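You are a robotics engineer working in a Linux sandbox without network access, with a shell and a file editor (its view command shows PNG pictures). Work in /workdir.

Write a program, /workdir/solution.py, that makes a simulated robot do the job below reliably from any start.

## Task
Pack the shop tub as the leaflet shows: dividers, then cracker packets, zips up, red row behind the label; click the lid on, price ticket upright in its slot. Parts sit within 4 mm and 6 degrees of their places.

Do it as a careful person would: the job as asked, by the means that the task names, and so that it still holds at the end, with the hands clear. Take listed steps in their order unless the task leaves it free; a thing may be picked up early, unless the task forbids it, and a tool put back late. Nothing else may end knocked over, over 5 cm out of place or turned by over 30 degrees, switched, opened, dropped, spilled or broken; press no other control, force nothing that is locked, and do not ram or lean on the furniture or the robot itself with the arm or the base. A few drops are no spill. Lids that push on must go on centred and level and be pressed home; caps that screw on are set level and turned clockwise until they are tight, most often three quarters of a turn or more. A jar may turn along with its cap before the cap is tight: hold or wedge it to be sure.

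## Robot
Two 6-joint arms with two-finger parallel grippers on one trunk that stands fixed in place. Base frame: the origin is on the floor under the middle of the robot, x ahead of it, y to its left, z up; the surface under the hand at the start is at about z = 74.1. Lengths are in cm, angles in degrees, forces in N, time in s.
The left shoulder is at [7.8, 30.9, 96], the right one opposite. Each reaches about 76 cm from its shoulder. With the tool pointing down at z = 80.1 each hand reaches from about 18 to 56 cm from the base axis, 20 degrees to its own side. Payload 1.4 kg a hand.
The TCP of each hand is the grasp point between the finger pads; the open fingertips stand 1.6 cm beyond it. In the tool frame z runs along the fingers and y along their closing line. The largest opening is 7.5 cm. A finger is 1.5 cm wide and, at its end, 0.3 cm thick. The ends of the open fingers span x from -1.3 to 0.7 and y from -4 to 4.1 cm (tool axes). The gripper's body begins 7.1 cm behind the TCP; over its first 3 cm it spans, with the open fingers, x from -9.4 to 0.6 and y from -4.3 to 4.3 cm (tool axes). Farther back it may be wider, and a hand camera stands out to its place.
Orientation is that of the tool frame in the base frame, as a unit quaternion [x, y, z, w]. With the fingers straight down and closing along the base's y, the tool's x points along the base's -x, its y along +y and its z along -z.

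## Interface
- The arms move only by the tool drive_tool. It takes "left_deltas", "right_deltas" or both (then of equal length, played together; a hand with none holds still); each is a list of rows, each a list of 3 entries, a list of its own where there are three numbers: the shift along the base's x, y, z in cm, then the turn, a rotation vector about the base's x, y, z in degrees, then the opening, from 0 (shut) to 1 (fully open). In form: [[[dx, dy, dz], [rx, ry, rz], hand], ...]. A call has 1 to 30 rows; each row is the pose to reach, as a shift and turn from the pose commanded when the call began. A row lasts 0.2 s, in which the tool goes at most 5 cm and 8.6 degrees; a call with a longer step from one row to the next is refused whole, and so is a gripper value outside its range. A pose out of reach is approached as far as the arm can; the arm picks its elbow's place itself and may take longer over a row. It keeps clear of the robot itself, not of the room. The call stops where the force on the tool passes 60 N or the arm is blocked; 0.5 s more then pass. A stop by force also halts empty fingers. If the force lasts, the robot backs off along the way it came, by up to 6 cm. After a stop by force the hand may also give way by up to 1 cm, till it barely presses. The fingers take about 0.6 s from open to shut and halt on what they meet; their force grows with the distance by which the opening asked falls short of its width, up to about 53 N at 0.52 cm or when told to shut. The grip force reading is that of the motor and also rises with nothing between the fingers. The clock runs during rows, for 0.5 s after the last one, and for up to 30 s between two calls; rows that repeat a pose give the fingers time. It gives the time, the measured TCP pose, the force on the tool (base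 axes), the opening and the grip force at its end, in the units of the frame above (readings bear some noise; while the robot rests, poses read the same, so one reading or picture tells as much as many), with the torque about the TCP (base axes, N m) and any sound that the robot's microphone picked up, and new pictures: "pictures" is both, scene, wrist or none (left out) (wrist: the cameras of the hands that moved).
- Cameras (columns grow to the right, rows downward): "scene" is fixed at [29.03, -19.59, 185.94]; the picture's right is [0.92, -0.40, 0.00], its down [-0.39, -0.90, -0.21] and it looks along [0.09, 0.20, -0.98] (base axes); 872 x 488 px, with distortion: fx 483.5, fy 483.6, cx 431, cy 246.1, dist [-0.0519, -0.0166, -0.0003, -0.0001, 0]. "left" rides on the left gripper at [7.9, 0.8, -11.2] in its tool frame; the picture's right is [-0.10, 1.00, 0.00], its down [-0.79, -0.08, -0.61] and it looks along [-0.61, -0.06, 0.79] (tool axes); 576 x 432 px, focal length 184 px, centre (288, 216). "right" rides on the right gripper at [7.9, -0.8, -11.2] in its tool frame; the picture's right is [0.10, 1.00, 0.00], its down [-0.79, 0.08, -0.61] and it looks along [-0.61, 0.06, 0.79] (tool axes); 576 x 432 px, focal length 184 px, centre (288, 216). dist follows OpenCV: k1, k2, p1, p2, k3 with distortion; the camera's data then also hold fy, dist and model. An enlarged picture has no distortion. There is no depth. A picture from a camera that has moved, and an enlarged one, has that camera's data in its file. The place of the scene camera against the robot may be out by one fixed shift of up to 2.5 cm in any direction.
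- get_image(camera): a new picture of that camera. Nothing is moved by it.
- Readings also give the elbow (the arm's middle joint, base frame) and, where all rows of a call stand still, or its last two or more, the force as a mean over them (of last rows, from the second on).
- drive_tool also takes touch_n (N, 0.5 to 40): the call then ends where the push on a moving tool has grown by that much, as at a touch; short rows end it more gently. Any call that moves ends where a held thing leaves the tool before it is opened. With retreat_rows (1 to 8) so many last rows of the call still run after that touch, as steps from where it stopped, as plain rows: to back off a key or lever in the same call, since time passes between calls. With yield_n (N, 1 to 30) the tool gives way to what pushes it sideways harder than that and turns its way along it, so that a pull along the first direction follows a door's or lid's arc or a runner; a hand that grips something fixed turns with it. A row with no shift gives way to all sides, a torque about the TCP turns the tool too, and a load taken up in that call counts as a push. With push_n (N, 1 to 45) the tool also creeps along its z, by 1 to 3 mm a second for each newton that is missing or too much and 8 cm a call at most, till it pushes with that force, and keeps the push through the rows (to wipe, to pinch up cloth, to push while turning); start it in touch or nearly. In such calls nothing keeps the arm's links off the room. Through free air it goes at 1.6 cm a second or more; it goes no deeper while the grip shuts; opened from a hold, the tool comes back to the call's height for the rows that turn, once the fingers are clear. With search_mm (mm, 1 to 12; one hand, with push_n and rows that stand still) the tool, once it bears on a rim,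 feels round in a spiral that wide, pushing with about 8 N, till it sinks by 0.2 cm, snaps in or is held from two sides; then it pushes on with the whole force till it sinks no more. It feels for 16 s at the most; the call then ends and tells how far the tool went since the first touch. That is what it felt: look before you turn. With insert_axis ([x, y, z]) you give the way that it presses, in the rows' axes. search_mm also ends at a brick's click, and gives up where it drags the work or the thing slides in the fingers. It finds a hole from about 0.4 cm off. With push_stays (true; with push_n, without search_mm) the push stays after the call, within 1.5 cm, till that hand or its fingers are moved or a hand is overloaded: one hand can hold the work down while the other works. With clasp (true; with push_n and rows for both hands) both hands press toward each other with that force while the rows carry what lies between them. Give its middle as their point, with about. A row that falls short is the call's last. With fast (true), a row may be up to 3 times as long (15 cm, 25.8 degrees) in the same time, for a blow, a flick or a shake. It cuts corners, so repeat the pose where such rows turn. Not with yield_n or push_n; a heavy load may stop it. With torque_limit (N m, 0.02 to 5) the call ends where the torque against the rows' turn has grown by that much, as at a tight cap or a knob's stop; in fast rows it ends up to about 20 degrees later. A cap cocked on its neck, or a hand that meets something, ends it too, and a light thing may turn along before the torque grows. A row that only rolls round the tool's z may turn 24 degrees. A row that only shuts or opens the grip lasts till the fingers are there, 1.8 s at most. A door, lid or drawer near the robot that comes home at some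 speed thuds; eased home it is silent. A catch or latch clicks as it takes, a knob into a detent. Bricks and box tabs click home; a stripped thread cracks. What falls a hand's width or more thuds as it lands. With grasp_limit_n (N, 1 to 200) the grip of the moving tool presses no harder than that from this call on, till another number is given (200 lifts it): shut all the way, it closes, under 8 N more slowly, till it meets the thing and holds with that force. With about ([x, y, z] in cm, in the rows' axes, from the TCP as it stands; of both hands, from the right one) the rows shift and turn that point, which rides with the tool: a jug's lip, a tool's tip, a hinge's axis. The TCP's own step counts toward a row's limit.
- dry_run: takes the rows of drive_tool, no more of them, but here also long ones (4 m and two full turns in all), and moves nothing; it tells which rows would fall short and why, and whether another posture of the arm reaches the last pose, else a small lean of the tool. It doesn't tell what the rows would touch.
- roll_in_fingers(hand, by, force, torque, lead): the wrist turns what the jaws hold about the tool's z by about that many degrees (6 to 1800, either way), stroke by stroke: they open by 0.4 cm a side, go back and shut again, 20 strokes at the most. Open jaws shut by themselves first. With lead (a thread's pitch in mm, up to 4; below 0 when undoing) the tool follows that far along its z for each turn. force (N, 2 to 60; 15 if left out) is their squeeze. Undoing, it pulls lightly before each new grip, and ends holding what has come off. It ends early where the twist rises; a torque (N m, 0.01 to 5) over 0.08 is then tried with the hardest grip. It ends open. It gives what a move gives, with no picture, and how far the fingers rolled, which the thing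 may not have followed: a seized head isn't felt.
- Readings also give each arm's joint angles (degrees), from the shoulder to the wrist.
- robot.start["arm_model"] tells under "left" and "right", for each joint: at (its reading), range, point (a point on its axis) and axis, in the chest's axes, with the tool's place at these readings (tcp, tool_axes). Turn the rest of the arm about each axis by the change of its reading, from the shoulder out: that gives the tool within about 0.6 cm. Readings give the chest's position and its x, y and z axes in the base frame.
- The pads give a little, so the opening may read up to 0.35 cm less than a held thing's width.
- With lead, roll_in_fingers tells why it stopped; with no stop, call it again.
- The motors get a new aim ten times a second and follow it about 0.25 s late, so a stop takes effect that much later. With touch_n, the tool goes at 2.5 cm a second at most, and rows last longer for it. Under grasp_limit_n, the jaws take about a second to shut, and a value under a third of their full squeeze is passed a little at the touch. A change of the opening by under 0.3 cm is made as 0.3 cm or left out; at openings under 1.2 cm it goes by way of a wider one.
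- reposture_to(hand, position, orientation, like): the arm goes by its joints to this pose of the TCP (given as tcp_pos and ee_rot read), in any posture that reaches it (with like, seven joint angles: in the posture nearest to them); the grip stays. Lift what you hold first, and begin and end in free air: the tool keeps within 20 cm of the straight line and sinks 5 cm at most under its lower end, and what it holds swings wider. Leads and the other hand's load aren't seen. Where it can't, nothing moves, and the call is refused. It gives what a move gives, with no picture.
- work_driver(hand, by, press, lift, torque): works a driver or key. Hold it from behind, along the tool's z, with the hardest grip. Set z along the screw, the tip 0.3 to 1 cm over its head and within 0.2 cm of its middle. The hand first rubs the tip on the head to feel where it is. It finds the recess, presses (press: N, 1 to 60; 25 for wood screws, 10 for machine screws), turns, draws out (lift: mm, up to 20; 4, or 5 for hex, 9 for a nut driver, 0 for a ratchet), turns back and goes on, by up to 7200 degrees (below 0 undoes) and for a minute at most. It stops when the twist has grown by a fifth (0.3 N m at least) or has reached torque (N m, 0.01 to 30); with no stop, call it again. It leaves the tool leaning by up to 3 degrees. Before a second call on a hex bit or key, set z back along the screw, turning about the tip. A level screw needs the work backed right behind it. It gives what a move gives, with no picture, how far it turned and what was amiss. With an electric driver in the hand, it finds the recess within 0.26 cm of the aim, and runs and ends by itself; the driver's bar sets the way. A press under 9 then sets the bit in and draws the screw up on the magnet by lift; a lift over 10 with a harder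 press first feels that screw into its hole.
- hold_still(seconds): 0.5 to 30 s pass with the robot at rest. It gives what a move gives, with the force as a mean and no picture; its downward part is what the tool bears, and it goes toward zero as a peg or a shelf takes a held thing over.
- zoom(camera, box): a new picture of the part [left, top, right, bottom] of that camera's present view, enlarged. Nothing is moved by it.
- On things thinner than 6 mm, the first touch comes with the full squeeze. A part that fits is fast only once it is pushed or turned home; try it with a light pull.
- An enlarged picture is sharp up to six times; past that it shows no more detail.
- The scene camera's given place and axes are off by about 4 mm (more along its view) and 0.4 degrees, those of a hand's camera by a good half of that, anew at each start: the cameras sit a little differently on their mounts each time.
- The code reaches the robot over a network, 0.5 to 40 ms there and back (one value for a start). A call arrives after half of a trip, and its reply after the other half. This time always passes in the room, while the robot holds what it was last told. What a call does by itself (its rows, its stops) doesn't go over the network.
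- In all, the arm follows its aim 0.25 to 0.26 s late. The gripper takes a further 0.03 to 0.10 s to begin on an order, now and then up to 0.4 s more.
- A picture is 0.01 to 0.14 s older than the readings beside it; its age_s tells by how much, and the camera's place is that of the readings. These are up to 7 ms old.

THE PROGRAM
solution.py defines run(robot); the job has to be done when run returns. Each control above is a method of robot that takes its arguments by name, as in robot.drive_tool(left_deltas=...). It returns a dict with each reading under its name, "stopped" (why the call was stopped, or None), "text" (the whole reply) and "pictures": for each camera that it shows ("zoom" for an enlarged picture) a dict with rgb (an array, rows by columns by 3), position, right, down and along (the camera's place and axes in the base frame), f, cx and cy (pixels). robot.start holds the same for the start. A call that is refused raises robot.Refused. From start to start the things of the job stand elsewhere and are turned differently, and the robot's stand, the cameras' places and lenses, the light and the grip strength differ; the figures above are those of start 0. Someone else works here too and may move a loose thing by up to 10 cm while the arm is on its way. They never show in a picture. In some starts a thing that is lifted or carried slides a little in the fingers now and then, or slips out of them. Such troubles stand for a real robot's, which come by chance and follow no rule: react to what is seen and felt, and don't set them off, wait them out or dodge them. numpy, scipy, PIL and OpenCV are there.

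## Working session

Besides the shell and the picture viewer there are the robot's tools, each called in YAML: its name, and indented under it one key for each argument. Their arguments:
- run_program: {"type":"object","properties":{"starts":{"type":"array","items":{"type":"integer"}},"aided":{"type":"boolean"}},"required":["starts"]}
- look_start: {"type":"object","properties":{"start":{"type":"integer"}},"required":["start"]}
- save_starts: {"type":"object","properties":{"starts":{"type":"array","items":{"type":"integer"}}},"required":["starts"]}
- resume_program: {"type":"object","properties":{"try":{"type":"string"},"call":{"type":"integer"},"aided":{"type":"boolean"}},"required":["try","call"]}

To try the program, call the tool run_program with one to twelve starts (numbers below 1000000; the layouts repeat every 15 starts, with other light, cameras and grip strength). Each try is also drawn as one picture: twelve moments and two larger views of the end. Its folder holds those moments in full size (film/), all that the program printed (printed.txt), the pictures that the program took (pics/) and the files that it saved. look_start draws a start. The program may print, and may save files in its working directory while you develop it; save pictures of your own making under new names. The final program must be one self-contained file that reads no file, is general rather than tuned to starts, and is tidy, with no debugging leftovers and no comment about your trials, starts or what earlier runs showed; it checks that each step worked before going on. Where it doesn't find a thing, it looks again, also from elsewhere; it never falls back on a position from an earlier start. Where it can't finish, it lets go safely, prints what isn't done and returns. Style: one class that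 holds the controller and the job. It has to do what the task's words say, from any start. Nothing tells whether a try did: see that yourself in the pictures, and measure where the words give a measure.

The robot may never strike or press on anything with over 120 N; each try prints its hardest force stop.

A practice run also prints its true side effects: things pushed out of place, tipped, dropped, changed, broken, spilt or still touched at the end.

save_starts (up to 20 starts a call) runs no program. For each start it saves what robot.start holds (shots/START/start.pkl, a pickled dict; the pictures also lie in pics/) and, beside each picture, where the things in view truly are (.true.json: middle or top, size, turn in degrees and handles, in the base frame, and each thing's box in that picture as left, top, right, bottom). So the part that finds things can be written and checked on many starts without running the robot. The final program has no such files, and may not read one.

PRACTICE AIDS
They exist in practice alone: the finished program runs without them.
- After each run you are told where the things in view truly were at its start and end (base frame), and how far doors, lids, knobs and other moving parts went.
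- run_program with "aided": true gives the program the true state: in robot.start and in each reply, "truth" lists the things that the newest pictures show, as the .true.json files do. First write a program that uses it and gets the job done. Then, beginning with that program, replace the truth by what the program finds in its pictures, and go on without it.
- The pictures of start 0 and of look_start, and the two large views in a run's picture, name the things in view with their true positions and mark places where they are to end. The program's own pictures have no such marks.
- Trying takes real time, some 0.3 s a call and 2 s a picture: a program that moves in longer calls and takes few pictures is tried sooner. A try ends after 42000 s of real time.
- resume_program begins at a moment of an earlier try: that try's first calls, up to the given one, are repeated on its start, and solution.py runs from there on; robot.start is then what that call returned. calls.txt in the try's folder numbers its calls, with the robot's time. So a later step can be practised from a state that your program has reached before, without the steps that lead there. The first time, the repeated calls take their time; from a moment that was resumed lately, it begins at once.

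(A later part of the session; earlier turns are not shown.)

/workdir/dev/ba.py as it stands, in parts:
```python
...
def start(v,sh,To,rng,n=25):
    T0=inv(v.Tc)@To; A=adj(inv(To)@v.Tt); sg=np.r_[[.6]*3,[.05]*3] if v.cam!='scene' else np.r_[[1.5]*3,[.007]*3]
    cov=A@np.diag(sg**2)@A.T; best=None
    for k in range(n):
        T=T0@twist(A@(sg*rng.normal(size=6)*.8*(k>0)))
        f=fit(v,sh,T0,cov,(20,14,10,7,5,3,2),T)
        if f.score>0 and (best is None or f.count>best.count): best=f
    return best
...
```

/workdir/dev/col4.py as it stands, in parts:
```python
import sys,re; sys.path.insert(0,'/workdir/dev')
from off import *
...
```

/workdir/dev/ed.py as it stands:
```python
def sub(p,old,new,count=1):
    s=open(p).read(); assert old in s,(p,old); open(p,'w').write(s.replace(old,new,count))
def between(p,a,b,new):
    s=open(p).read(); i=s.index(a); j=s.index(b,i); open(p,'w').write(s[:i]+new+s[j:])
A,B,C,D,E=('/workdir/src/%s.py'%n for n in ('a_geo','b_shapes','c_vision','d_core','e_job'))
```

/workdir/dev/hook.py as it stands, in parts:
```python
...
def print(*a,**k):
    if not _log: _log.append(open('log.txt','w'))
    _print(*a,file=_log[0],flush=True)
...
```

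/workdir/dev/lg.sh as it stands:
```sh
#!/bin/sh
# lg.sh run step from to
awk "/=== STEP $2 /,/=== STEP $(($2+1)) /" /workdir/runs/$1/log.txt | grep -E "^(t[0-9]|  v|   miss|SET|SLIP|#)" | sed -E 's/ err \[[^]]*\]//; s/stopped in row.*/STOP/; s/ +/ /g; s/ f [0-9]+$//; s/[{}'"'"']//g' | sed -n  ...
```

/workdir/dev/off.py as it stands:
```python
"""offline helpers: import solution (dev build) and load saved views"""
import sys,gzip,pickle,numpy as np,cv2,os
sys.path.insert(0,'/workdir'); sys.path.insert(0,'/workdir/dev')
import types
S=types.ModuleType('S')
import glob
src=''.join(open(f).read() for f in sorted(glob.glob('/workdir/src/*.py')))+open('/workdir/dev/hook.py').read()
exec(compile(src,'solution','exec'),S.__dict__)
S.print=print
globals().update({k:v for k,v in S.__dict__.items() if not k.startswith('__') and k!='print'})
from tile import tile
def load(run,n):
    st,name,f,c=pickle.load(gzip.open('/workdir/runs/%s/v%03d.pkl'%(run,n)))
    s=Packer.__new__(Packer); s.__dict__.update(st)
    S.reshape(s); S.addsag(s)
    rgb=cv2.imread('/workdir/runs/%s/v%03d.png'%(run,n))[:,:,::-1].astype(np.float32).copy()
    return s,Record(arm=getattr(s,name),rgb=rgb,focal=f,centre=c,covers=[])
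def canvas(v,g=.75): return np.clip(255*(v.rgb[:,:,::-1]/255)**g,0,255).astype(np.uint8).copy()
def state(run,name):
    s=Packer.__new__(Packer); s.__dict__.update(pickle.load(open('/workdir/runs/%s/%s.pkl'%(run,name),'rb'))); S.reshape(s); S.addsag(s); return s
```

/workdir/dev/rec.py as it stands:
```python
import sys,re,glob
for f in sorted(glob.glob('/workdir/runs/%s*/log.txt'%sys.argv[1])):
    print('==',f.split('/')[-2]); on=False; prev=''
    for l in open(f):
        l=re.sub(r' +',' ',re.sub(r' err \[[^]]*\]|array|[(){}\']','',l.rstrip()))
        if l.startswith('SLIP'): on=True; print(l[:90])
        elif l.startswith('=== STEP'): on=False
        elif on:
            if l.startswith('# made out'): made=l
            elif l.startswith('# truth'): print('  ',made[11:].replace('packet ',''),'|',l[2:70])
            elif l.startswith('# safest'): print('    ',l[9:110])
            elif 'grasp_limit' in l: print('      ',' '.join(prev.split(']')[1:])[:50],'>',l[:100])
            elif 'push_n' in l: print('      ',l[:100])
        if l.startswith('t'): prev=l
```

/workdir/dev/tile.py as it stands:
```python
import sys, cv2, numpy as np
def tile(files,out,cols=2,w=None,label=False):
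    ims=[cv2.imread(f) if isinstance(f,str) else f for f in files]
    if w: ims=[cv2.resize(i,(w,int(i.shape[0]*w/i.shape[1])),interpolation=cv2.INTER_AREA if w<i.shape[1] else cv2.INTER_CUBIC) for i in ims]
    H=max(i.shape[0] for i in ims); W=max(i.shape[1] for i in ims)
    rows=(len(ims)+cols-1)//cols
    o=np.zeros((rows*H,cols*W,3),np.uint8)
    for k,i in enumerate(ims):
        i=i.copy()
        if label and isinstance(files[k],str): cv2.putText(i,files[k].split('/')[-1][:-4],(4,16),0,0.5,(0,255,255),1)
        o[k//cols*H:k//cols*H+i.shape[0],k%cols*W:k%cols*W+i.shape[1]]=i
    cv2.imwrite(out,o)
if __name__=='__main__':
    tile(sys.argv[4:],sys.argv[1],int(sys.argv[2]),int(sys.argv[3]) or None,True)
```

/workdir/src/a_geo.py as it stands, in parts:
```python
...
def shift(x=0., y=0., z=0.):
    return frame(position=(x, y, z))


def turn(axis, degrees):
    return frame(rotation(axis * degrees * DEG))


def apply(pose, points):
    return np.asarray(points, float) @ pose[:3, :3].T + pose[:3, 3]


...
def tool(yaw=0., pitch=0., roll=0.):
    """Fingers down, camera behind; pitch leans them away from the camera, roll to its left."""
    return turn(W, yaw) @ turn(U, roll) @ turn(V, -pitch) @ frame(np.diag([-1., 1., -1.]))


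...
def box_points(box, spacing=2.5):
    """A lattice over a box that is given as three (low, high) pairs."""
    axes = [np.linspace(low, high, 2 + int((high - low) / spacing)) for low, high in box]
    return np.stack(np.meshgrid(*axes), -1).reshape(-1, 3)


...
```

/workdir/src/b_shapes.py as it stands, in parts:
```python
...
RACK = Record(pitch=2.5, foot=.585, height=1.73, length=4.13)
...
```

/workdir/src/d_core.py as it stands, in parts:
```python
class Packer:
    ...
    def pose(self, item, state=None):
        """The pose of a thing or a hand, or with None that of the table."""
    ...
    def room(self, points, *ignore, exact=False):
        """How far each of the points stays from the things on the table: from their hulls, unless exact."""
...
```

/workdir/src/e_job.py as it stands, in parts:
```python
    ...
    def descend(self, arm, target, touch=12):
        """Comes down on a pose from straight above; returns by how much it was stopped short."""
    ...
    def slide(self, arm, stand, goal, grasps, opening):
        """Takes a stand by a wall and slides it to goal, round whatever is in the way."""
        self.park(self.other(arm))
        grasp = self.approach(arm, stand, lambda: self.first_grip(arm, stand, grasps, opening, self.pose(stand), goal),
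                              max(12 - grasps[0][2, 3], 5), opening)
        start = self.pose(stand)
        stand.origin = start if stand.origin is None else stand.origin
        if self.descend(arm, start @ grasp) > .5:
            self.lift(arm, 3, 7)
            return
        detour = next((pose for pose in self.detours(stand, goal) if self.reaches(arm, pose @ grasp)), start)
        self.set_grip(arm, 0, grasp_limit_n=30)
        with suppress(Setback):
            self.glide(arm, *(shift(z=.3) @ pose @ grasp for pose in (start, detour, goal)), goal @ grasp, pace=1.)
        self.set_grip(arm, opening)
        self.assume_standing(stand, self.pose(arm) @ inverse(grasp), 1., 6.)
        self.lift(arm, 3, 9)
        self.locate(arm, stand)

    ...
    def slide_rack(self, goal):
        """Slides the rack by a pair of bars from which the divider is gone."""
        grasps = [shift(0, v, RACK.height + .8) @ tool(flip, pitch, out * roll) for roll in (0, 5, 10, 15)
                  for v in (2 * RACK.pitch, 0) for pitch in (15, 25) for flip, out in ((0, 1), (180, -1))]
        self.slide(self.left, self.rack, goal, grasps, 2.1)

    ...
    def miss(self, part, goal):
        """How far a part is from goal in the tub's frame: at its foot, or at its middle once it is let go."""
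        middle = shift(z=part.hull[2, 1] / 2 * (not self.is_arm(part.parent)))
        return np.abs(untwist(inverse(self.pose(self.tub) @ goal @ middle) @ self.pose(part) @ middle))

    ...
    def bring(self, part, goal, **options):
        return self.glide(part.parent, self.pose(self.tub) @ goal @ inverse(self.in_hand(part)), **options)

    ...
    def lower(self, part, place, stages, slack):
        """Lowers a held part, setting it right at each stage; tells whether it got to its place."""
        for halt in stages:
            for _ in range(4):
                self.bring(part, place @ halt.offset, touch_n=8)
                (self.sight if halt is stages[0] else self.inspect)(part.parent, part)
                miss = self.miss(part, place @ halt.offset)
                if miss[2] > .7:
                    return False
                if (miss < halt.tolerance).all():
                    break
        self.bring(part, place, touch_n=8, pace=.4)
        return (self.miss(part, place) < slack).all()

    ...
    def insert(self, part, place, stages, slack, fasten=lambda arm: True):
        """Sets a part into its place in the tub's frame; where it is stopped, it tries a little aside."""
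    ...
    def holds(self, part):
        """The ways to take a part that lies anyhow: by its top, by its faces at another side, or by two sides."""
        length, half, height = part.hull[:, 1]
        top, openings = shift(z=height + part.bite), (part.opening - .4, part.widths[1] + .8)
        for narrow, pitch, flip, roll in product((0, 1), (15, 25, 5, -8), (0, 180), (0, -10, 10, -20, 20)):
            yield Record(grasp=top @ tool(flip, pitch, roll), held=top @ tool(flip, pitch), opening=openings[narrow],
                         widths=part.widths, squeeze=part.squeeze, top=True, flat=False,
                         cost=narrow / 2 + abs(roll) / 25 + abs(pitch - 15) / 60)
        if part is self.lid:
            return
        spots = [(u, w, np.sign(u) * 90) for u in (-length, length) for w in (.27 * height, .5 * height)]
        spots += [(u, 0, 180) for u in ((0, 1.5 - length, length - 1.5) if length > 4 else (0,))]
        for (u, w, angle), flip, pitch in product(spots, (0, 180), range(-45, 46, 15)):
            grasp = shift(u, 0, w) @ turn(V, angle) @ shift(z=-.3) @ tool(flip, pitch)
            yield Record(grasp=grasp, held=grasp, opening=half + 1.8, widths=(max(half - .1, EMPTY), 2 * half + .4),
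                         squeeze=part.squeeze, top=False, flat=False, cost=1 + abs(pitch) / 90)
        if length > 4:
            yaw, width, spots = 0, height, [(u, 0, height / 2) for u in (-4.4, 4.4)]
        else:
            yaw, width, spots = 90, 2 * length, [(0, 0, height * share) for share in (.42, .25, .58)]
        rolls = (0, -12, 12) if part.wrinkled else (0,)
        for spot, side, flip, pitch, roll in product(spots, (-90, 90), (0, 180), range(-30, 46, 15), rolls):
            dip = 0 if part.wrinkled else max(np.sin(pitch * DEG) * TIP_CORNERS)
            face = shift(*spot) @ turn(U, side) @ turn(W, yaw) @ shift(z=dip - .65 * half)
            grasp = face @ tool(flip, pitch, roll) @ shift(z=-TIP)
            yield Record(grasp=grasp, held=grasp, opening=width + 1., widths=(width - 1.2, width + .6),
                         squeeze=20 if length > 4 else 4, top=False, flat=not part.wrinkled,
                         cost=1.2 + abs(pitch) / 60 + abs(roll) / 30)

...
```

```bash
cd /workdir && cat > /tmp/e.py <<'EOF'
import sys; sys.path.insert(0,'/workdir/dev')
from ed import *
sub(E,"""        if self.descend(arm, start @ grasp) > .5:
""","""        if all(self.descend(arm, start @ grasp @ shift(y=aside)) > .5 for aside in (0, .3, -.3, .6, -.6)):
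""")
sub(E,"""        grasps = [shift(0, v, RACK.height + .8) @ tool(flip, pitch, out * roll) for roll in (0, 5, 10, 15)
                  for v in (2 * RACK.pitch, 0) for pitch in (15, 25) for flip, out in ((0, 1), (180, -1))]
""","""        grasps = [shift(0, v, RACK.height - .55) @ tool(flip, pitch, out * roll) @ shift(z=-1.4)
                  for roll, v, pitch in product((0, 5, 10, 15), (2 * RACK.pitch, 0), (15, 25))
                  for flip, out in ((0, 1), (180, -1))]
""")
sub(E,"""        for halt in stages:
            for _ in range(4):
                self.bring(part, place @ halt.offset, touch_n=8)
""","""        handedness = turn(W, 180 * (part.grasp[0, 0] < 0))
        for halt in stages:
            goal = place @ handedness @ halt.offset @ handedness
            for _ in range(4):
                self.bring(part, goal, touch_n=8)
""")
sub(E,"miss = self.miss(part, place @ halt.offset)","miss = self.miss(part, goal)")
sub(E,"""                         squeeze=part.squeeze, top=False, flat=False, cost=1 + abs(pitch) / 90)""","""                         squeeze=4 if part.wrinkled else part.squeeze, top=False, flat=False, cost=1 + abs(pitch) / 90)""")
EOF
python3 /tmp/e.py; python3 dev/rec.py 068 | cut -c1-220 | grep -A14 "start160\|start141\|start144"
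```

```text
== 068_start141
SLIP at step 7 red packet t 339.4 [ 32.68 -7.37 75.13 -90.26]
   red v 111 [31.3 -7.3 78.7] yaw -96 tilt 1 M 1.08 flip 1.08 next 0.00 135s | truth yaw -95.0 tilt 0
SLIP at step 9 red packet t 517.8 [ 63.51 -32.38 81.64 -129.48]
   red v 136 [ 60.2 -30. 79.9] yaw -130 tilt 49 M 1.68 flip 1.68 next 0.00 135s | truth yaw -129.0 tilt 48
     risk 3.2 right, cost 1.47 op 1.1, [0. , 0. , 9.5], z, [ 0.6 , 0.04, -0.8 ] 8s
        w 1.16 F [-1.8 -0.5 -0.1  touch_n: 8 > t654.5 r [ 57.15 -27.14 83.33] w 0.23 F [0.2 0.2 2.6] grasp_limit_n: 12
SLIP at step 14 green packet t 826.9 [ 58.83 -29.28 74.53 -130.92]
   green v 210 [ 62.8 -32.3 78.7] yaw 48 tilt 2 M 1.57 flip 1.57 next 0.00 107s | truth yaw -131.0 tilt 0 [32.5, 4.5, 79.4, -95.0, 0, 37.0, -8.2, 79.4
     risk 0.0 right, cost 0.80 op 2.0, [0. , 0. , 9.5], z, [ 0.39, -0.04, -0.92] 1s
        w 2.11 F [-0.9 0. 0.   touch_n: 8 > t968.8 r [ 62.49 -31.96 83.75] w 0.17 F [-3. 0.3 0. ] grasp_limit_n: 12
== 068_start142
SLIP at step 16 white packet t 611.6 [ 42.9 -9.76 87.76 -95.28]
   white v 218 [ 44.6 -16.9 78.8] yaw -106 tilt 2 M 1.54 flip 1.54 next 0.00 121s | truth yaw -105.0 tilt 0
     risk 0.0 right, cost 0.00 op 2.0, [0. , 0. , 9.5], z, [ 0.04, 0.24, -0.97] 0s
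--
== 068_start144
SLIP at step 8 red packet t 408.8 [ 38.53 -10.15 87.81 46.21]
   red v 118 [ 37. -13.2 78.2] yaw 25 tilt 19 M 2.10 flip 2.10 next 0.00 126s | truth yaw 26.0 tilt 19
     risk 1.3 right, cost 1.45 op 6.4, [ 0. , -0.9, 5.3], z, [-0.36, 0.74, -0.56] 37s
        w 6.29 F [-1.6 -0.4 1.5  touch_n: 8 > t555.5 r [ 37.07 -13.47 80.02] w 5.18 F [-0.2 0. 1.7] grasp_limit_n: 4
        w 2.41 F [-0.9 0.7 0.9  > t581.2 l [41.83 2.9 99.23] w 0.07 F [ 0.5 -0.5 1.1] grasp_limit_n: 12
SLIP at step 14 green packet t 861.2 [ 48.89 -29.47 74.55 -68.8 ]
   green v 245 [ 48. -29.8 78. ] yaw -68 tilt 24 M 0.87 flip 0.87 next 0.00 47s | truth yaw -68.0 tilt 27
     risk 1.4 right, cost 1.47 op 1.1, [0. , 0. , 9.5], z, [ 0.2 , -0.34, -0.92] 6s
        w 1.07 F [-1. -0.3 0.8  touch_n: 8 > t1133.0 r [ 47.85 -30.2 83.41] w 0.07 F [1.2 1.7 6.7] grasp_limit_n: 12
== 068_start145
SLIP at step 16 white packet t 626.9 [ 38.49 -6.02 86.86 -89.87]
   white v 206 [ 43.2 -11.9 78.4] yaw -91 tilt 1 M 1.64 flip 1.64 next 0.00 115s | truth yaw -91.0 tilt 0
     risk 0.0 right, cost 0.00 op 2.0, [0. , 0. , 9.5], z, [-0. , 0.25, -0.97] 0s
        w 2.09 F [ 0.7 -0.5 0.1  touch_n: 8 > t763.8 r [ 43.35 -11.6 83.5 ] w 0.07 F [0.3 0. 1.4] grasp_limit_n: 12
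--
== 068_start160
SLIP at step 9 red packet t 396.3 [ 54.89 -12.24 86.56 -90.99]
   red v 131 [ 53.1 -13.3 75. ] yaw -108 tilt 90 M 1.66 flip 1.66 next 0.00 125s | truth yaw -107.0 tilt 90
     risk 8.4 right, cost 1.85 op 6.4, [-0.3, 0.9, 5.3], z, [ 0.18, -0.29, -0.94] 43s
        w 1.76 F [-0.1 -0.2 1.5  touch_n: 12 > t546.8 r [ 41.38 -35.93 77.16] w 0.42 F [0.4 0.5 1.2] grasp_limit_n: 30
   red v 149 [ 53. -13.3 75. ] yaw -107 tilt 90 M 1.70 flip 1.70 next 0.00 115s | truth yaw -107.0 tilt 90
     risk 1.5 right, cost 1.45 op 6.4, [-0. , 0.9, 2.5], z, [ 0.25, -0.07, -0.96] 17s
     risk 0.0 right, cost 1.04 op 0.0, [0.6, 3.2, 4.7], z, [ 0.04, 0.08, -1. ] 2s
       t700.5 r [ 52.7 -13.52 77.73] w 0.0 F [-0.4 -0.3 2.5] push_n: 3
       t703.2 r [ 48.17 -15.48 76.65] w 0.0 F [ 1.1 0.9 -0.4] push_n: 3
   red v 167 [ 52.8 -13.4 75. ] yaw 78 tilt 90 M 1.66 flip 1.66 next 0.00 162s | truth yaw -101.0 tilt 90
     risk 1.8 right, cost 1.45 op 6.4, [ 0. , -0.9, 5.3], z, [ 0.26, -0.05, -0.96] 27s
        w 6.36 F [-1.4 -0.2 4.   touch_n: 8 > t850.4 r [ 51.71 -13.24 75.89] w 4.86 F [-0.2 -0.9 4.6] grasp_limit_n: 4
        w 2.39 F [-0.4 0.5 -0.5  > t876.4 l [39.99 1.57 99.61] w 0.11 F [-0.1 0.3 -0.8] grasp_limit_n: 12
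SLIP at step 13 green packet t 1056.0 [ 38.81 -7.74 86.91 -90.77]
```

```bash
cd /workdir && awk '{ if (match($0,/[0-9]+\.[0-9]+/)) {t=substr($0,RSTART,RLENGTH)+0; if ((t>695 && t<708) || (t>845 && t<882)) print substr($0,1,90)} }' runs/068_start160/calls.txt; echo 'def run(robot):
    robot.hold_still(seconds=.5)' > solution.py
```

```text
361 697.2 s drive_tool
362 698.3 s drive_tool
363 700.5 s drive_tool
364 703.2 s drive_tool
365 704.1 s drive_tool
366 705.9 s drive_tool
416 846.4 s drive_tool
417 846.4 s zoom
418 848.5 s drive_tool
419 850.4 s drive_tool
420 852.6 s drive_tool
421 858.6 s drive_tool
422 862.8 s drive_tool
423 864.4 s drive_tool
424 864.4 s zoom
425 865.3 s zoom
426 868.0 s drive_tool
427 868.0 s zoom
428 868.8 s zoom
429 870.9 s drive_tool
430 871.0 s zoom
431 871.7 s zoom
432 874.0 s drive_tool
433 876.4 s drive_tool
434 877.5 s drive_tool
435 879.5 s drive_tool
```

resume_program:
  try: "068_start160"
  call: 366

```text
start 160: the program ran to its end; ended at 707 s after 1 calls; force stops 0; side effects: none; picture: runs/069_start160/film.png
truly, at the start (base frame, cm): shop tub middle [55.3, -2.6, 79.5], turned -88.0 degrees; red cracker packet middle [49.8, -26.5, 79.5], turned -92.0 degrees; red cracker packet middle [59.4, -20.2, 79.5], turned -92.0 degrees; red cracker packet middle [44.9, -33.0, 79.5], turned -92.0 degrees; orange cracker packet middle [45.4, -19.7, 79.5], turned -92.0 degrees; orange cracker packet middle [58.9, -33.5, 79.5], turned -92.0 degrees; orange cracker packet middle [54.5, -26.7, 79.5], turned -92.0 degrees; green cracker packet middle [54.7, -20.1, 79.5], turned -92.0 degrees; green cracker packet middle [45.2, -26.4, 79.5], turned -92.0 degrees; green cracker packet middle [54.3,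 -33.3, 79.5], turned -92.0 degrees; white cracker packet middle [59.2, -26.8, 79.5], turned -92.0 degrees; white cracker packet middle [50.1, -19.9, 79.5], turned -92.0 degrees; white cracker packet middle [49.6, -33.1, 79.5], turned -92.0 degrees; short divider middle [45.1, 32.4, 77.9], turned -76.0 degrees; short divider middle [47.5, 33.0, 77.9], turned -76.0 degrees; long divider middle [49.8, 33.5, 77.9], turned -76.0 degrees
truly, at the end (base frame, cm): shop tub middle [39.1, -0.8, 79.5], turned -90.0 degrees; red cracker packet middle [34.8, -0.8, 79.3], turned -90.0 degrees; red cracker packet middle [54.6, -12.5, 75.8], turned -101.0 degrees; red cracker packet middle [34.9, -6.8, 79.3], turned -90.0 degrees; orange cracker packet middle [45.4, -23.4, 79.5], turned -92.0 degrees; orange cracker packet middle [58.9, -37.1, 79.5], turned -92.0 degrees; orange cracker packet middle [54.5, -30.3, 79.5], turned -92.0 degrees; green cracker packet middle [54.8, -23.7, 79.5], turned -92.0 degrees; green cracker packet middle [45.2, -30.0, 79.5], turned -92.0 degrees; green cracker packet middle [54.3, -37.0, 79.5], turned -92.0 degrees; white cracker packet middle [59.2, -30.5, 79.5], turned -92.0 degrees; white cracker packet middle [50.1, -23.5, 79.5], turned -92.0 degrees; white cracker packet middle [49.6, -36.8, 79.5], turned -92.0 degrees; short divider middle [39.0, -3.8, 77.8], turned 0.0 degrees; short divider middle [39.1, 2.2, 77.8], turned 0.0 degrees; long divider middle [41.9, -0.7, 77.8], turned -91.0 degrees
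```

resume_program:
  try: "068_start160"
  call: 421

```text
start 160: the program ran to its end; ended at 860 s after 1 calls; force stops 0; side effects: shop bag red is still touched; picture: runs/070_start160/film.png
truly, at the start (base frame, cm): shop tub middle [55.3, -2.6, 79.5], turned -88.0 degrees; red cracker packet middle [49.8, -26.5, 79.5], turned -92.0 degrees; red cracker packet middle [59.4, -20.2, 79.5], turned -92.0 degrees; red cracker packet middle [44.9, -33.0, 79.5], turned -92.0 degrees; orange cracker packet middle [45.4, -19.7, 79.5], turned -92.0 degrees; orange cracker packet middle [58.9, -33.5, 79.5], turned -92.0 degrees; orange cracker packet middle [54.5, -26.7, 79.5], turned -92.0 degrees; green cracker packet middle [54.7, -20.1, 79.5], turned -92.0 degrees; green cracker packet middle [45.2, -26.4, 79.5], turned -92.0 degrees; green cracker packet middle [54.3, -33.3, 79.5], turned -92.0 degrees; white cracker packet middle [59.2, -26.8, 79.5], turned -92.0 degrees; white cracker packet middle [50.1, -19.9, 79.5], turned -92.0 degrees; white cracker packet middle [49.6, -33.1, 79.5], turned -92.0 degrees; short divider middle [45.1, 32.4, 77.9], turned -76.0 degrees; short divider middle [47.5, 33.0, 77.9], turned -76.0 degrees; long divider middle [49.8, 33.5, 77.9], turned -76.0 degrees
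truly, at the end (base frame, cm): shop tub middle [39.1, -0.8, 79.5], turned -90.0 degrees; red cracker packet middle [34.8, -0.8, 79.3], turned -90.0 degrees; red cracker packet middle [46.2, 0.2, 96.6], turned -136.0 degrees; red cracker packet middle [34.9, -6.8, 79.3], turned -90.0 degrees; orange cracker packet middle [45.4, -23.4, 79.5], turned -92.0 degrees; orange cracker packet middle [58.9, -37.1, 79.5], turned -92.0 degrees; orange cracker packet middle [54.5, -30.3, 79.5], turned -92.0 degrees; green cracker packet middle [54.8, -23.7, 79.5], turned -92.0 degrees; green cracker packet middle [45.2, -30.0, 79.5], turned -92.0 degrees; green cracker packet middle [54.3, -37.0, 79.5], turned -92.0 degrees; white cracker packet middle [59.2, -30.5, 79.5], turned -92.0 degrees; white cracker packet middle [50.1, -23.5, 79.5], turned -92.0 degrees; white cracker packet middle [49.6, -36.8, 79.5], turned -92.0 degrees; short divider middle [39.0, -3.8, 77.8], turned 0.0 degrees; short divider middle [39.1, 2.2, 77.8], turned 0.0 degrees; long divider middle [41.9, -0.7, 77.8], turned -91.0 degrees
```

```bash
cd /workdir && sh dev/lg.sh 068_start160 9 | awk '/^t846/,0' | grep -v "^ v" | head -50; cat runs/068_start160/printed.txt | tail -5; ls runs/068_start160 | grep -v "^[vo][0-9]"
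```

```text
t846.4 r [ 51.14 -12.98 77.67] w 6.36 F [-0.8 0.4 -0.1] touch_n: 10 
t848.5 r [ 51.75 -13.15 75.87] w 6.36 F [-1.4 -0.2 4. ] touch_n: 8 
t850.4 r [ 51.71 -13.24 75.89] w 4.86 F [-0.2 -0.9 4.6] grasp_limit_n: 4 
t852.6 r [ 51.85 -13.22 86.73] w 4.85 F [1.4 1.5 0.7] 
t858.6 r [43.32 -0.45 97.87] w 4.85 F [ 1. 0.5 -0.5] 
t864.4 l [ 33.24 3.02 103.66] w 2.39 F [-0.3 -0.7 0.1] 
t868.0 l [ 35.71 2.49 101.77] w 2.39 F [-0.1 -0.5 -0.2] 
t870.9 l [ 37.8 1.92 100.4 ] w 2.39 F [-0.5 0.3 0.3] 
t874.0 l [39.93 1.69 99.56] w 2.39 F [-0.4 0.5 -0.5] 
t876.4 l [39.99 1.57 99.61] w 0.11 F [-0.1 0.3 -0.8] grasp_limit_n: 12 
t877.5 r [43.33 -0.41 98.06] w 6.29 F [ 0. 0. -0.2] 
t879.5 r [ 42.86 -5.25 102.84] w 6.29 F [ 1.3 -0.2 -0.7] 
t884.4 r [ 15.02 -12.07 103.95] w 1.07 F [0.4 0.1 0.9] 
t891.8 l [32.85 5.25 94.32] w 0.11 F [0.1 0.8 0. ] 
t894.2 l [32.75 5. 94.07] w 0.11 F [ 0.9 -0.5 0.5] touch_n: 8 
 miss [ 0.62 0.12 0.07 0.18 -2.6 -0.68] own [ 0.13 0.25 -0.08 1.56 -1.27 0.02]
t897.0 l [32.7 5.09 94.08] w 0.11 F [-1.6 1. -0.8] touch_n: 8 
 miss [-0.03 0.05 -0.01 -0.13 0.76 0.11] own [ 0.1 0.23 -0.17 1.43 -0.29 -0.03]
t901.2 l [32.72 5.31 89.82] w 0.1 F [-1.1 0.7 -0.2] touch_n: 8 
 miss [-0.04 -0.12 -0.12 -0.44 0.28 -0.02] own [ 0.11 0.23 -0.16 1.41 -0.3 -0.04]
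t904.6 l [32.62 5.1 84.67] w 0.1 F [-0.5 -1.1 1.7] touch_n: 8 
 miss [ 0.07 -0.01 -0.11 0.03 -0.05 0.01] own [ 0.1 0.23 -0.17 1.41 -0.3 -0.04]
t907.1 l [32.6 5.45 84.15] w 0.11 F [2. 0.1 4.6] touch_n: 8 
 miss [-0.22 -0.12 0.18 0.02 0.12 -0. ] own [ 0.1 0.23 -0.17 1.41 -0.3 -0.04]
t908.3 l [32.59 5.4 84.09] w 1.01 F [-0.2 0.3 0.5] 
t910.0 l [32.65 5.35 91.97] w 1.01 F [-0.3 -0.4 -1.4] 
 miss [0. 0. 0. 0. 0. 0.] own [0. 0. 0. 0. 0. 0.]
13:184s
AUDIT pac12 0.42 y1 t0; div5 0.18 y1 t0; tic1 0.19 y0 t0;
real 3333 s
calls.txt
film
film.png
hunt123.pkl
hunt131.pkl
hunt141.pkl
hunt149.pkl
hunt159.pkl
hunt167.pkl
hunt253.pkl
hunt261.pkl
hunted295.pkl
hunted351.pkl
hunted407.pkl
hunted620.pkl
log.txt
pics
printed.txt
s00.pkl
s01.pkl
s02.pkl
s03.pkl
s04.pkl
s05.pkl
s06.pkl
s07.pkl
s08.pkl
s09.pkl
s10.pkl
s11.pkl
s12.pkl
s13.pkl
s14.pkl
s15.pkl
s16.pkl
s17.pkl
s18.pkl
s19.pkl
s20.pkl
s21.pkl
s22.pkl
s23.pkl
s24.pkl
slip253.pkl
slip578.pkl
solution.py
```

resume_program:
  try: "068_start160"
  call: 435

```text
start 160: the program ran to its end; ended at 881 s after 1 calls; force stops 0; side effects: shop bag red broken; shop bag red is still touched; picture: runs/071_start160/film.png
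truly, at the start (base frame, cm): shop tub middle [55.3, -2.6, 79.5], turned -88.0 degrees; red cracker packet middle [49.8, -26.5, 79.5], turned -92.0 degrees; red cracker packet middle [59.4, -20.2, 79.5], turned -92.0 degrees; red cracker packet middle [44.9, -33.0, 79.5], turned -92.0 degrees; orange cracker packet middle [45.4, -19.7, 79.5], turned -92.0 degrees; orange cracker packet middle [58.9, -33.5, 79.5], turned -92.0 degrees; orange cracker packet middle [54.5, -26.7, 79.5], turned -92.0 degrees; green cracker packet middle [54.7, -20.1, 79.5], turned -92.0 degrees; green cracker packet middle [45.2, -26.4, 79.5], turned -92.0 degrees; green cracker packet middle [54.3, -33.3, 79.5], turned -92.0 degrees; white cracker packet middle [59.2, -26.8, 79.5], turned -92.0 degrees; white cracker packet middle [50.1, -19.9, 79.5], turned -92.0 degrees; white cracker packet middle [49.6, -33.1, 79.5], turned -92.0 degrees; short divider middle [45.1, 32.4, 77.9], turned -76.0 degrees; short divider middle [47.5, 33.0, 77.9], turned -76.0 degrees; long divider middle [49.8, 33.5, 77.9], turned -76.0 degrees
truly, at the end (base frame, cm): shop tub middle [39.1, -0.8, 79.5], turned -90.0 degrees; red cracker packet middle [34.8, -0.8, 79.3], turned -90.0 degrees; red cracker packet middle [46.1, 0.5, 96.4], turned -136.0 degrees; red cracker packet middle [34.9, -6.8, 79.3], turned -90.0 degrees; orange cracker packet middle [45.4, -23.4, 79.5], turned -92.0 degrees; orange cracker packet middle [58.9, -37.1, 79.5], turned -92.0 degrees; orange cracker packet middle [54.5, -30.3, 79.5], turned -92.0 degrees; green cracker packet middle [54.8, -23.7, 79.5], turned -92.0 degrees; green cracker packet middle [45.2, -30.0, 79.5], turned -92.0 degrees; green cracker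 packet middle [54.3, -37.0, 79.5], turned -92.0 degrees; white cracker packet middle [59.2, -30.5, 79.5], turned -92.0 degrees; white cracker packet middle [50.1, -23.5, 79.5], turned -92.0 degrees; white cracker packet middle [49.6, -36.8, 79.5], turned -92.0 degrees; short divider middle [39.0, -3.8, 77.8], turned 0.0 degrees; short divider middle [39.1, 2.2, 77.8], turned 0.0 degrees; long divider middle [41.9, -0.7, 77.8], turned -91.0 degrees
```

```bash
cd /workdir && sh dev/lg.sh 068_start160 9 | awk '/^t858/,/^t879/' ; cd runs/068_start160 && python3 ../../dev/tile.py /tmp/t.png 2 640 o175.jpg o176.jpg 2>&1 | tail -1
```

```text
t858.6 r [43.32 -0.45 97.87] w 4.85 F [ 1. 0.5 -0.5] 
t864.4 l [ 33.24 3.02 103.66] w 2.39 F [-0.3 -0.7 0.1] 
 v171 r JOLT red packet ok sc 0.75 n 50 sur 1.0 d [-0.03 0.29 -0.38 -1.05 -0.08 0.58]
 v172 l track red packet ok sc 0.80 n 44 sur 0.5 d [ 0.18 -0.18 0.11 0.18 -0.3 0.14]
t868.0 l [ 35.71 2.49 101.77] w 2.39 F [-0.1 -0.5 -0.2] 
 v173 r track red packet ok sc 0.75 n 50 sur 0.1 d [-0. 0.01 -0.01 -0.05 -0.02 -0.08]
 v174 l JOLT red packet ok sc 0.79 n 44 sur 0.5 d [ 0.16 0.09 0.26 0.52 -0.39 -0.29]
t870.9 l [ 37.8 1.92 100.4 ] w 2.39 F [-0.5 0.3 0.3] 
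 v175 r track red packet ok sc 0.74 n 50 sur 1.0 d [-0.03 -0.12 -0.2 -0.33 0.08 0.01]
 v176 l JOLT red packet ok sc 0.85 n 47 sur 0.1 d [ 0.1 0.01 0.04 0.49 -0.42 -0.47]
t874.0 l [39.93 1.69 99.56] w 2.39 F [-0.4 0.5 -0.5] 
t876.4 l [39.99 1.57 99.61] w 0.11 F [-0.1 0.3 -0.8] grasp_limit_n: 12 
t877.5 r [43.33 -0.41 98.06] w 6.29 F [ 0. 0. -0.2] 
t879.5 r [ 42.86 -5.25 102.84] w 6.29 F [ 1.3 -0.2 -0.7] 
```

resume_program:
  try: "068_start160"
  call: 432

```text
start 160: the program ran to its end; ended at 875 s after 1 calls; force stops 0; side effects: shop bag red is still touched; picture: runs/072_start160/film.png
truly, at the start (base frame, cm): shop tub middle [55.3, -2.6, 79.5], turned -88.0 degrees; red cracker packet middle [49.8, -26.5, 79.5], turned -92.0 degrees; red cracker packet middle [59.4, -20.2, 79.5], turned -92.0 degrees; red cracker packet middle [44.9, -33.0, 79.5], turned -92.0 degrees; orange cracker packet middle [45.4, -19.7, 79.5], turned -92.0 degrees; orange cracker packet middle [58.9, -33.5, 79.5], turned -92.0 degrees; orange cracker packet middle [54.5, -26.7, 79.5], turned -92.0 degrees; green cracker packet middle [54.7, -20.1, 79.5], turned -92.0 degrees; green cracker packet middle [45.2, -26.4, 79.5], turned -92.0 degrees; green cracker packet middle [54.3, -33.3, 79.5], turned -92.0 degrees; white cracker packet middle [59.2, -26.8, 79.5], turned -92.0 degrees; white cracker packet middle [50.1, -19.9, 79.5], turned -92.0 degrees; white cracker packet middle [49.6, -33.1, 79.5], turned -92.0 degrees; short divider middle [45.1, 32.4, 77.9], turned -76.0 degrees; short divider middle [47.5, 33.0, 77.9], turned -76.0 degrees; long divider middle [49.8, 33.5, 77.9], turned -76.0 degrees
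truly, at the end (base frame, cm): shop tub middle [39.1, -0.8, 79.5], turned -90.0 degrees; red cracker packet middle [34.8, -0.8, 79.3], turned -90.0 degrees; red cracker packet middle [46.2, 0.2, 96.6], turned -136.0 degrees; red cracker packet middle [34.9, -6.8, 79.3], turned -90.0 degrees; orange cracker packet middle [45.4, -23.4, 79.5], turned -92.0 degrees; orange cracker packet middle [58.9, -37.1, 79.5], turned -92.0 degrees; orange cracker packet middle [54.5, -30.3, 79.5], turned -92.0 degrees; green cracker packet middle [54.8, -23.7, 79.5], turned -92.0 degrees; green cracker packet middle [45.2, -30.0, 79.5], turned -92.0 degrees; green cracker packet middle [54.3, -37.0, 79.5], turned -92.0 degrees; white cracker packet middle [59.2, -30.5, 79.5], turned -92.0 degrees; white cracker packet middle [50.1, -23.5, 79.5], turned -92.0 degrees; white cracker packet middle [49.6, -36.8, 79.5], turned -92.0 degrees; short divider middle [39.0, -3.8, 77.8], turned 0.0 degrees; short divider middle [39.1, 2.2, 77.8], turned 0.0 degrees; long divider middle [41.9, -0.7, 77.8], turned -91.0 degrees
```

```bash
cd /workdir && cat > solution.py <<'EOF'
def run(robot):
    def show(r): print({k:v for k,v in r.items() if 'grip_w' in k or 'finger_f' in k or 'wrist_f' in k})
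    show(robot.start)
    for o in (.2,.1,0,0):
        show(robot.drive_tool(left_deltas=[[[0,0,0],[0,0,0],o]]*2,grasp_limit_n=12,pictures='none'))
EOF
```

```text
(no output)
```

resume_program:
  try: "068_start160"
  call: 432

```text
start 160: the program ran to its end; ended at 879 s after 4 calls; force stops 0; side effects: shop bag red broken; shop bag red is still touched; picture: runs/073_start160/film.png
truly, at the start (base frame, cm): shop tub middle [55.3, -2.6, 79.5], turned -88.0 degrees; red cracker packet middle [49.8, -26.5, 79.5], turned -92.0 degrees; red cracker packet middle [59.4, -20.2, 79.5], turned -92.0 degrees; red cracker packet middle [44.9, -33.0, 79.5], turned -92.0 degrees; orange cracker packet middle [45.4, -19.7, 79.5], turned -92.0 degrees; orange cracker packet middle [58.9, -33.5, 79.5], turned -92.0 degrees; orange cracker packet middle [54.5, -26.7, 79.5], turned -92.0 degrees; green cracker packet middle [54.7, -20.1, 79.5], turned -92.0 degrees; green cracker packet middle [45.2, -26.4, 79.5], turned -92.0 degrees; green cracker packet middle [54.3, -33.3, 79.5], turned -92.0 degrees; white cracker packet middle [59.2, -26.8, 79.5], turned -92.0 degrees; white cracker packet middle [50.1, -19.9, 79.5], turned -92.0 degrees; white cracker packet middle [49.6, -33.1, 79.5], turned -92.0 degrees; short divider middle [45.1, 32.4, 77.9], turned -76.0 degrees; short divider middle [47.5, 33.0, 77.9], turned -76.0 degrees; long divider middle [49.8, 33.5, 77.9], turned -76.0 degrees
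truly, at the end (base frame, cm): shop tub middle [39.1, -0.8, 79.5], turned -90.0 degrees; red cracker packet middle [34.8, -0.8, 79.3], turned -90.0 degrees; red cracker packet middle [46.2, 0.2, 96.6], turned -135.0 degrees; red cracker packet middle [34.9, -6.8, 79.3], turned -90.0 degrees; orange cracker packet middle [45.4, -23.4, 79.5], turned -92.0 degrees; orange cracker packet middle [58.9, -37.1, 79.5], turned -92.0 degrees; orange cracker packet middle [54.5, -30.3, 79.5], turned -92.0 degrees; green cracker packet middle [54.8, -23.7, 79.5], turned -92.0 degrees; green cracker packet middle [45.2, -30.0, 79.5], turned -92.0 degrees; green cracker packet middle [54.3, -37.0, 79.5], turned -92.0 degrees; white cracker packet middle [59.2, -30.5, 79.5], turned -92.0 degrees; white cracker packet middle [50.1, -23.5, 79.5], turned -92.0 degrees; white cracker packet middle [49.6, -36.8, 79.5], turned -92.0 degrees; short divider middle [39.0, -3.8, 77.8], turned 0.0 degrees; short divider middle [39.1, 2.2, 77.8], turned 0.0 degrees; long divider middle [41.9, -0.7, 77.8], turned -91.0 degrees
{'left_wrist_force': [-0.2, 0.9, -0.5], 'left_grip_width': 2.39, 'left_finger_force': 0.1, 'right_wrist_force': [0.1, 0.3, -0.1], 'right_grip_width': 4.85, 'right_finger_force': 3.3}
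{'left_wrist_force': [-0.8, 0.3, -0.2], 'left_grip_width': 1.49, 'left_finger_force': 0.2, 'right_wrist_force': [0.5, -0.1, -0.2], 'right_grip_width': 4.86, 'right_finger_force': 3.0}
{'left_wrist_force': [0.4, 0.1, 0.0], 'left_grip_width': 0.78, 'left_finger_force': 0.1, 'right_wrist_force': [0.3, 0.1, 0.3], 'right_grip_width': 4.85, 'right_finger_force': 2.9}
{'left_wrist_force': [-0.6, 0.1, 0.7], 'left_grip_width': 0.1, 'left_finger_force': 7.6, 'right_wrist_force': [-1.4, -1.5, -0.8], 'right_grip_width': 4.61, 'right_finger_force': 2.4}
{'left_wrist_force': [0.7, -1.0, -0.2], 'left_grip_width': 0.1, 'left_finger_force': 8.3, 'right_wrist_force': [-0.8, 0.6, -0.7], 'right_grip_width': 4.7, 'right_finger_force': 7.7}
```

View /tmp/t.png

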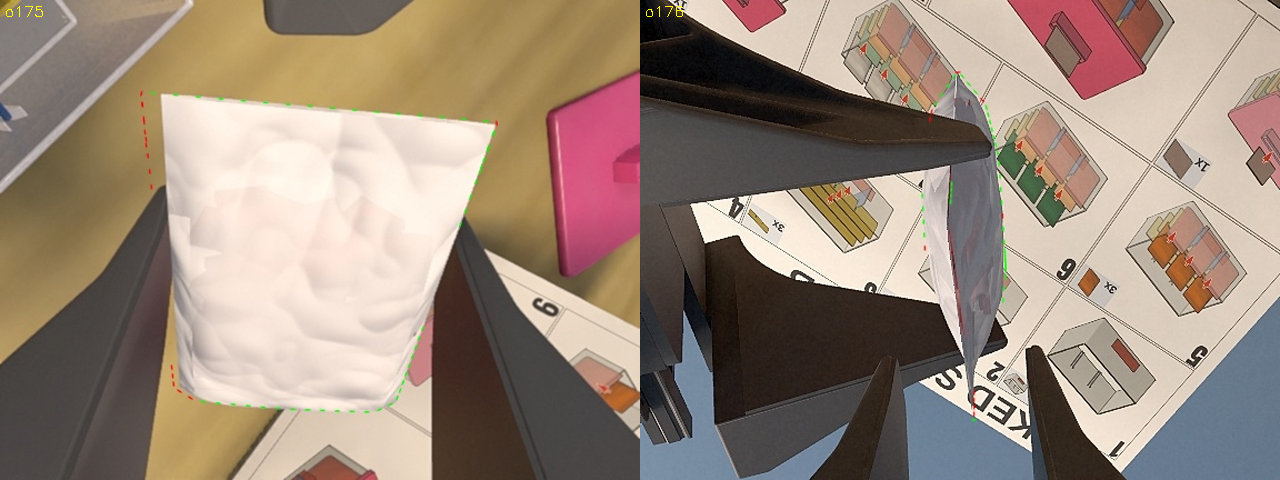

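```bash
cd /workdir && cat > solution.py <<'EOF'
def run(robot):
    def show(r): print([v for k,v in r.items() if 'grip_w' in k or 'finger_f' in k], r.get('stopped'))
    show(robot.start)
    show(robot.drive_tool(right_deltas=[[[0,0,0],[0,0,0],(robot.start['right_grip_width']-.04)/7.5]]*2,pictures='none'))
    for o in (0,0):
        show(robot.drive_tool(left_deltas=[[[0,0,0],[0,0,0],o]]*2,grasp_limit_n=12,pictures='none'))
    show(robot.hold_still(seconds=1))
EOF
```

```text
(no output)
```

resume_program:
  try: "068_start160"
  call: 432

```text
start 160: the program ran to its end; ended at 880 s after 4 calls; force stops 0; side effects: shop bag red broken; shop bag red is still touched; picture: runs/074_start160/film.png
truly, at the start (base frame, cm): shop tub middle [55.3, -2.6, 79.5], turned -88.0 degrees; red cracker packet middle [49.8, -26.5, 79.5], turned -92.0 degrees; red cracker packet middle [59.4, -20.2, 79.5], turned -92.0 degrees; red cracker packet middle [44.9, -33.0, 79.5], turned -92.0 degrees; orange cracker packet middle [45.4, -19.7, 79.5], turned -92.0 degrees; orange cracker packet middle [58.9, -33.5, 79.5], turned -92.0 degrees; orange cracker packet middle [54.5, -26.7, 79.5], turned -92.0 degrees; green cracker packet middle [54.7, -20.1, 79.5], turned -92.0 degrees; green cracker packet middle [45.2, -26.4, 79.5], turned -92.0 degrees; green cracker packet middle [54.3, -33.3, 79.5], turned -92.0 degrees; white cracker packet middle [59.2, -26.8, 79.5], turned -92.0 degrees; white cracker packet middle [50.1, -19.9, 79.5], turned -92.0 degrees; white cracker packet middle [49.6, -33.1, 79.5], turned -92.0 degrees; short divider middle [45.1, 32.4, 77.9], turned -76.0 degrees; short divider middle [47.5, 33.0, 77.9], turned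 -76.0 degrees; long divider middle [49.8, 33.5, 77.9], turned -76.0 degrees
truly, at the end (base frame, cm): shop tub middle [39.1, -0.8, 79.5], turned -90.0 degrees; red cracker packet middle [34.8, -0.8, 79.3], turned -90.0 degrees; red cracker packet middle [46.2, 0.2, 96.6], turned -136.0 degrees; red cracker packet middle [34.9, -6.8, 79.3], turned -90.0 degrees; orange cracker packet middle [45.4, -23.4, 79.5], turned -92.0 degrees; orange cracker packet middle [58.9, -37.1, 79.5], turned -92.0 degrees; orange cracker packet middle [54.5, -30.3, 79.5], turned -92.0 degrees; green cracker packet middle [54.8, -23.7, 79.5], turned -92.0 degrees; green cracker packet middle [45.2, -30.0, 79.5], turned -92.0 degrees; green cracker packet middle [54.3, -37.0, 79.5], turned -92.0 degrees; white cracker packet middle [59.2, -30.5, 79.5], turned -92.0 degrees; white cracker packet middle [50.1, -23.5, 79.5], turned -92.0 degrees; white cracker packet middle [49.6, -36.8, 79.5], turned -92.0 degrees; short divider middle [39.0, -3.8, 77.8], turned 0.0 degrees; short divider middle [39.1, 2.2, 77.8], turned 0.0 degrees; long divider middle [41.9, -0.7, 77.8], turned -91.0 degrees
[2.39, 0.1, 4.85, 3.3] None
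[2.39, 0.0, 4.86, 3.0] None
[0.11, 8.6, 4.72, 8.7] stopped in row 2 (right hand): the held thing left the tool; the commanded pose is now the measured one
[0.14, 10.6, 4.73, 8.5] None
[0.14, 10.6, 4.73, 9.1] None
```

```bash
cd /workdir && cat > solution.py <<'EOF'
def run(robot):
    def show(r): print([v for k,v in r.items() if 'grip_w' in k or 'finger_f' in k], r.get('stopped'))
    show(robot.start)
    for o in (0,0):
        show(robot.drive_tool(left_deltas=[[[0,0,0],[0,0,0],o]]*2,grasp_limit_n=4,pictures='none'))
    show(robot.hold_still(seconds=1))
    show(robot.drive_tool(right_deltas=[[[0,0,0],[0,0,0],.84]]*2,pictures='none'))
    show(robot.drive_tool(left_deltas=[[[0,0,0],[0,0,0],0]]*2,grasp_limit_n=12,pictures='none'))
    show(robot.hold_still(seconds=1))
EOF
```

```text
(no output)
```

resume_program:
  try: "068_start160"
  call: 432

```text
start 160: the program ran to its end; ended at 883 s after 6 calls; force stops 0; side effects: shop bag red is still touched; picture: runs/075_start160/film.png
truly, at the start (base frame, cm): shop tub middle [55.3, -2.6, 79.5], turned -88.0 degrees; red cracker packet middle [49.8, -26.5, 79.5], turned -92.0 degrees; red cracker packet middle [59.4, -20.2, 79.5], turned -92.0 degrees; red cracker packet middle [44.9, -33.0, 79.5], turned -92.0 degrees; orange cracker packet middle [45.4, -19.7, 79.5], turned -92.0 degrees; orange cracker packet middle [58.9, -33.5, 79.5], turned -92.0 degrees; orange cracker packet middle [54.5, -26.7, 79.5], turned -92.0 degrees; green cracker packet middle [54.7, -20.1, 79.5], turned -92.0 degrees; green cracker packet middle [45.2, -26.4, 79.5], turned -92.0 degrees; green cracker packet middle [54.3, -33.3, 79.5], turned -92.0 degrees; white cracker packet middle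 [59.2, -26.8, 79.5], turned -92.0 degrees; white cracker packet middle [50.1, -19.9, 79.5], turned -92.0 degrees; white cracker packet middle [49.6, -33.1, 79.5], turned -92.0 degrees; short divider middle [45.1, 32.4, 77.9], turned -76.0 degrees; short divider middle [47.5, 33.0, 77.9], turned -76.0 degrees; long divider middle [49.8, 33.5, 77.9], turned -76.0 degrees
truly, at the end (base frame, cm): shop tub middle [39.1, -0.8, 79.5], turned -90.0 degrees; red cracker packet middle [34.8, -0.8, 79.3], turned -90.0 degrees; red cracker packet middle [46.2, 0.2, 96.6], turned -137.0 degrees; red cracker packet middle [34.9, -6.8, 79.3], turned -90.0 degrees; orange cracker packet middle [45.4, -23.4, 79.5], turned -92.0 degrees; orange cracker packet middle [58.9, -37.1, 79.5], turned -92.0 degrees; orange cracker packet middle [54.5, -30.3, 79.5], turned -92.0 degrees; green cracker packet middle [54.8, -23.7, 79.5], turned -92.0 degrees; green cracker packet middle [45.2, -30.0, 79.5], turned -92.0 degrees; green cracker packet middle [54.3, -37.0, 79.5], turned -92.0 degrees; white cracker packet middle [59.2, -30.5, 79.5], turned -92.0 degrees; white cracker packet middle [50.1, -23.5, 79.5], turned -92.0 degrees; white cracker packet middle [49.6, -36.8, 79.5], turned -92.0 degrees; short divider middle [39.0, -3.8, 77.8], turned 0.0 degrees; short divider middle [39.1, 2.2, 77.8], turned 0.0 degrees; long divider middle [41.9, -0.7, 77.8], turned -91.0 degrees
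[2.39, 0.1, 4.85, 3.3] None
[0.06, 29.9, 5.18, 9.2] None
[0.06, 29.0, 5.2, 5.9] None
[0.06, 29.5, 5.2, 6.1] None
[0.06, 29.0, 6.3, 0.0] None
[0.06, 29.5, 6.3, 0.1] None
[0.06, 29.4, 6.3, 0.1] None
```

```bash
cd /workdir && grep -h "grasp_limit_n': 12" runs/06[2348]_*/log.txt | sed -E 's/.* w ([0-9.]+) F.*/\1/' | sort -n | uniq -c | tr '\n' ';' | sed 's/  */ /g'; echo; cat > /tmp/t.py <<'EOF'
import sys,re; sys.path.insert(0,'/workdir/dev')
from off import *
for f in sorted(glob.glob('/workdir/runs/06[0-8]_*/hunted*.pkl')):
    run,n=f.split('/')[-2:]; s=state(run,n[:-4])
    part=[p for p in s.things if p.fallen][0]
    if not part.wrinkled: continue
    top=apply(s.pose(part),box_points([(-1,1),(0,0),(7.9,8.4)],.3))
    r=s.room(top,part,s.tub,s.tray,s.rack,exact=True).min()
    if r<1.6: print(run,n,part.name,'%.2f'%r,'tilt %.0f'%np.degrees(np.arccos(s.pose(part)[2,2])),s.pose(part)[:3,3].round(0))
EOF
python3 /tmp/t.py
```

```text
 3 0.0; 1 0.02; 21 0.03; 33 0.04; 17 0.05; 53 0.06; 52 0.07; 17 0.08; 13 0.09; 32 0.1; 26 0.11; 11 0.12; 8 0.13; 5 0.14; 5 0.15; 1 0.17; 1 0.23; 1 1.73; 1 1.79; 1 1.84;
068_start141 hunted324.pkl red packet -0.19 tilt 49 [ 63. -32.  77.]
068_start144 hunted584.pkl green packet 1.13 tilt 24 [ 50. -29.  74.]
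068_start151 hunted488.pkl white packet 0.66 tilt 91 [ 47. -28.  79.]
```

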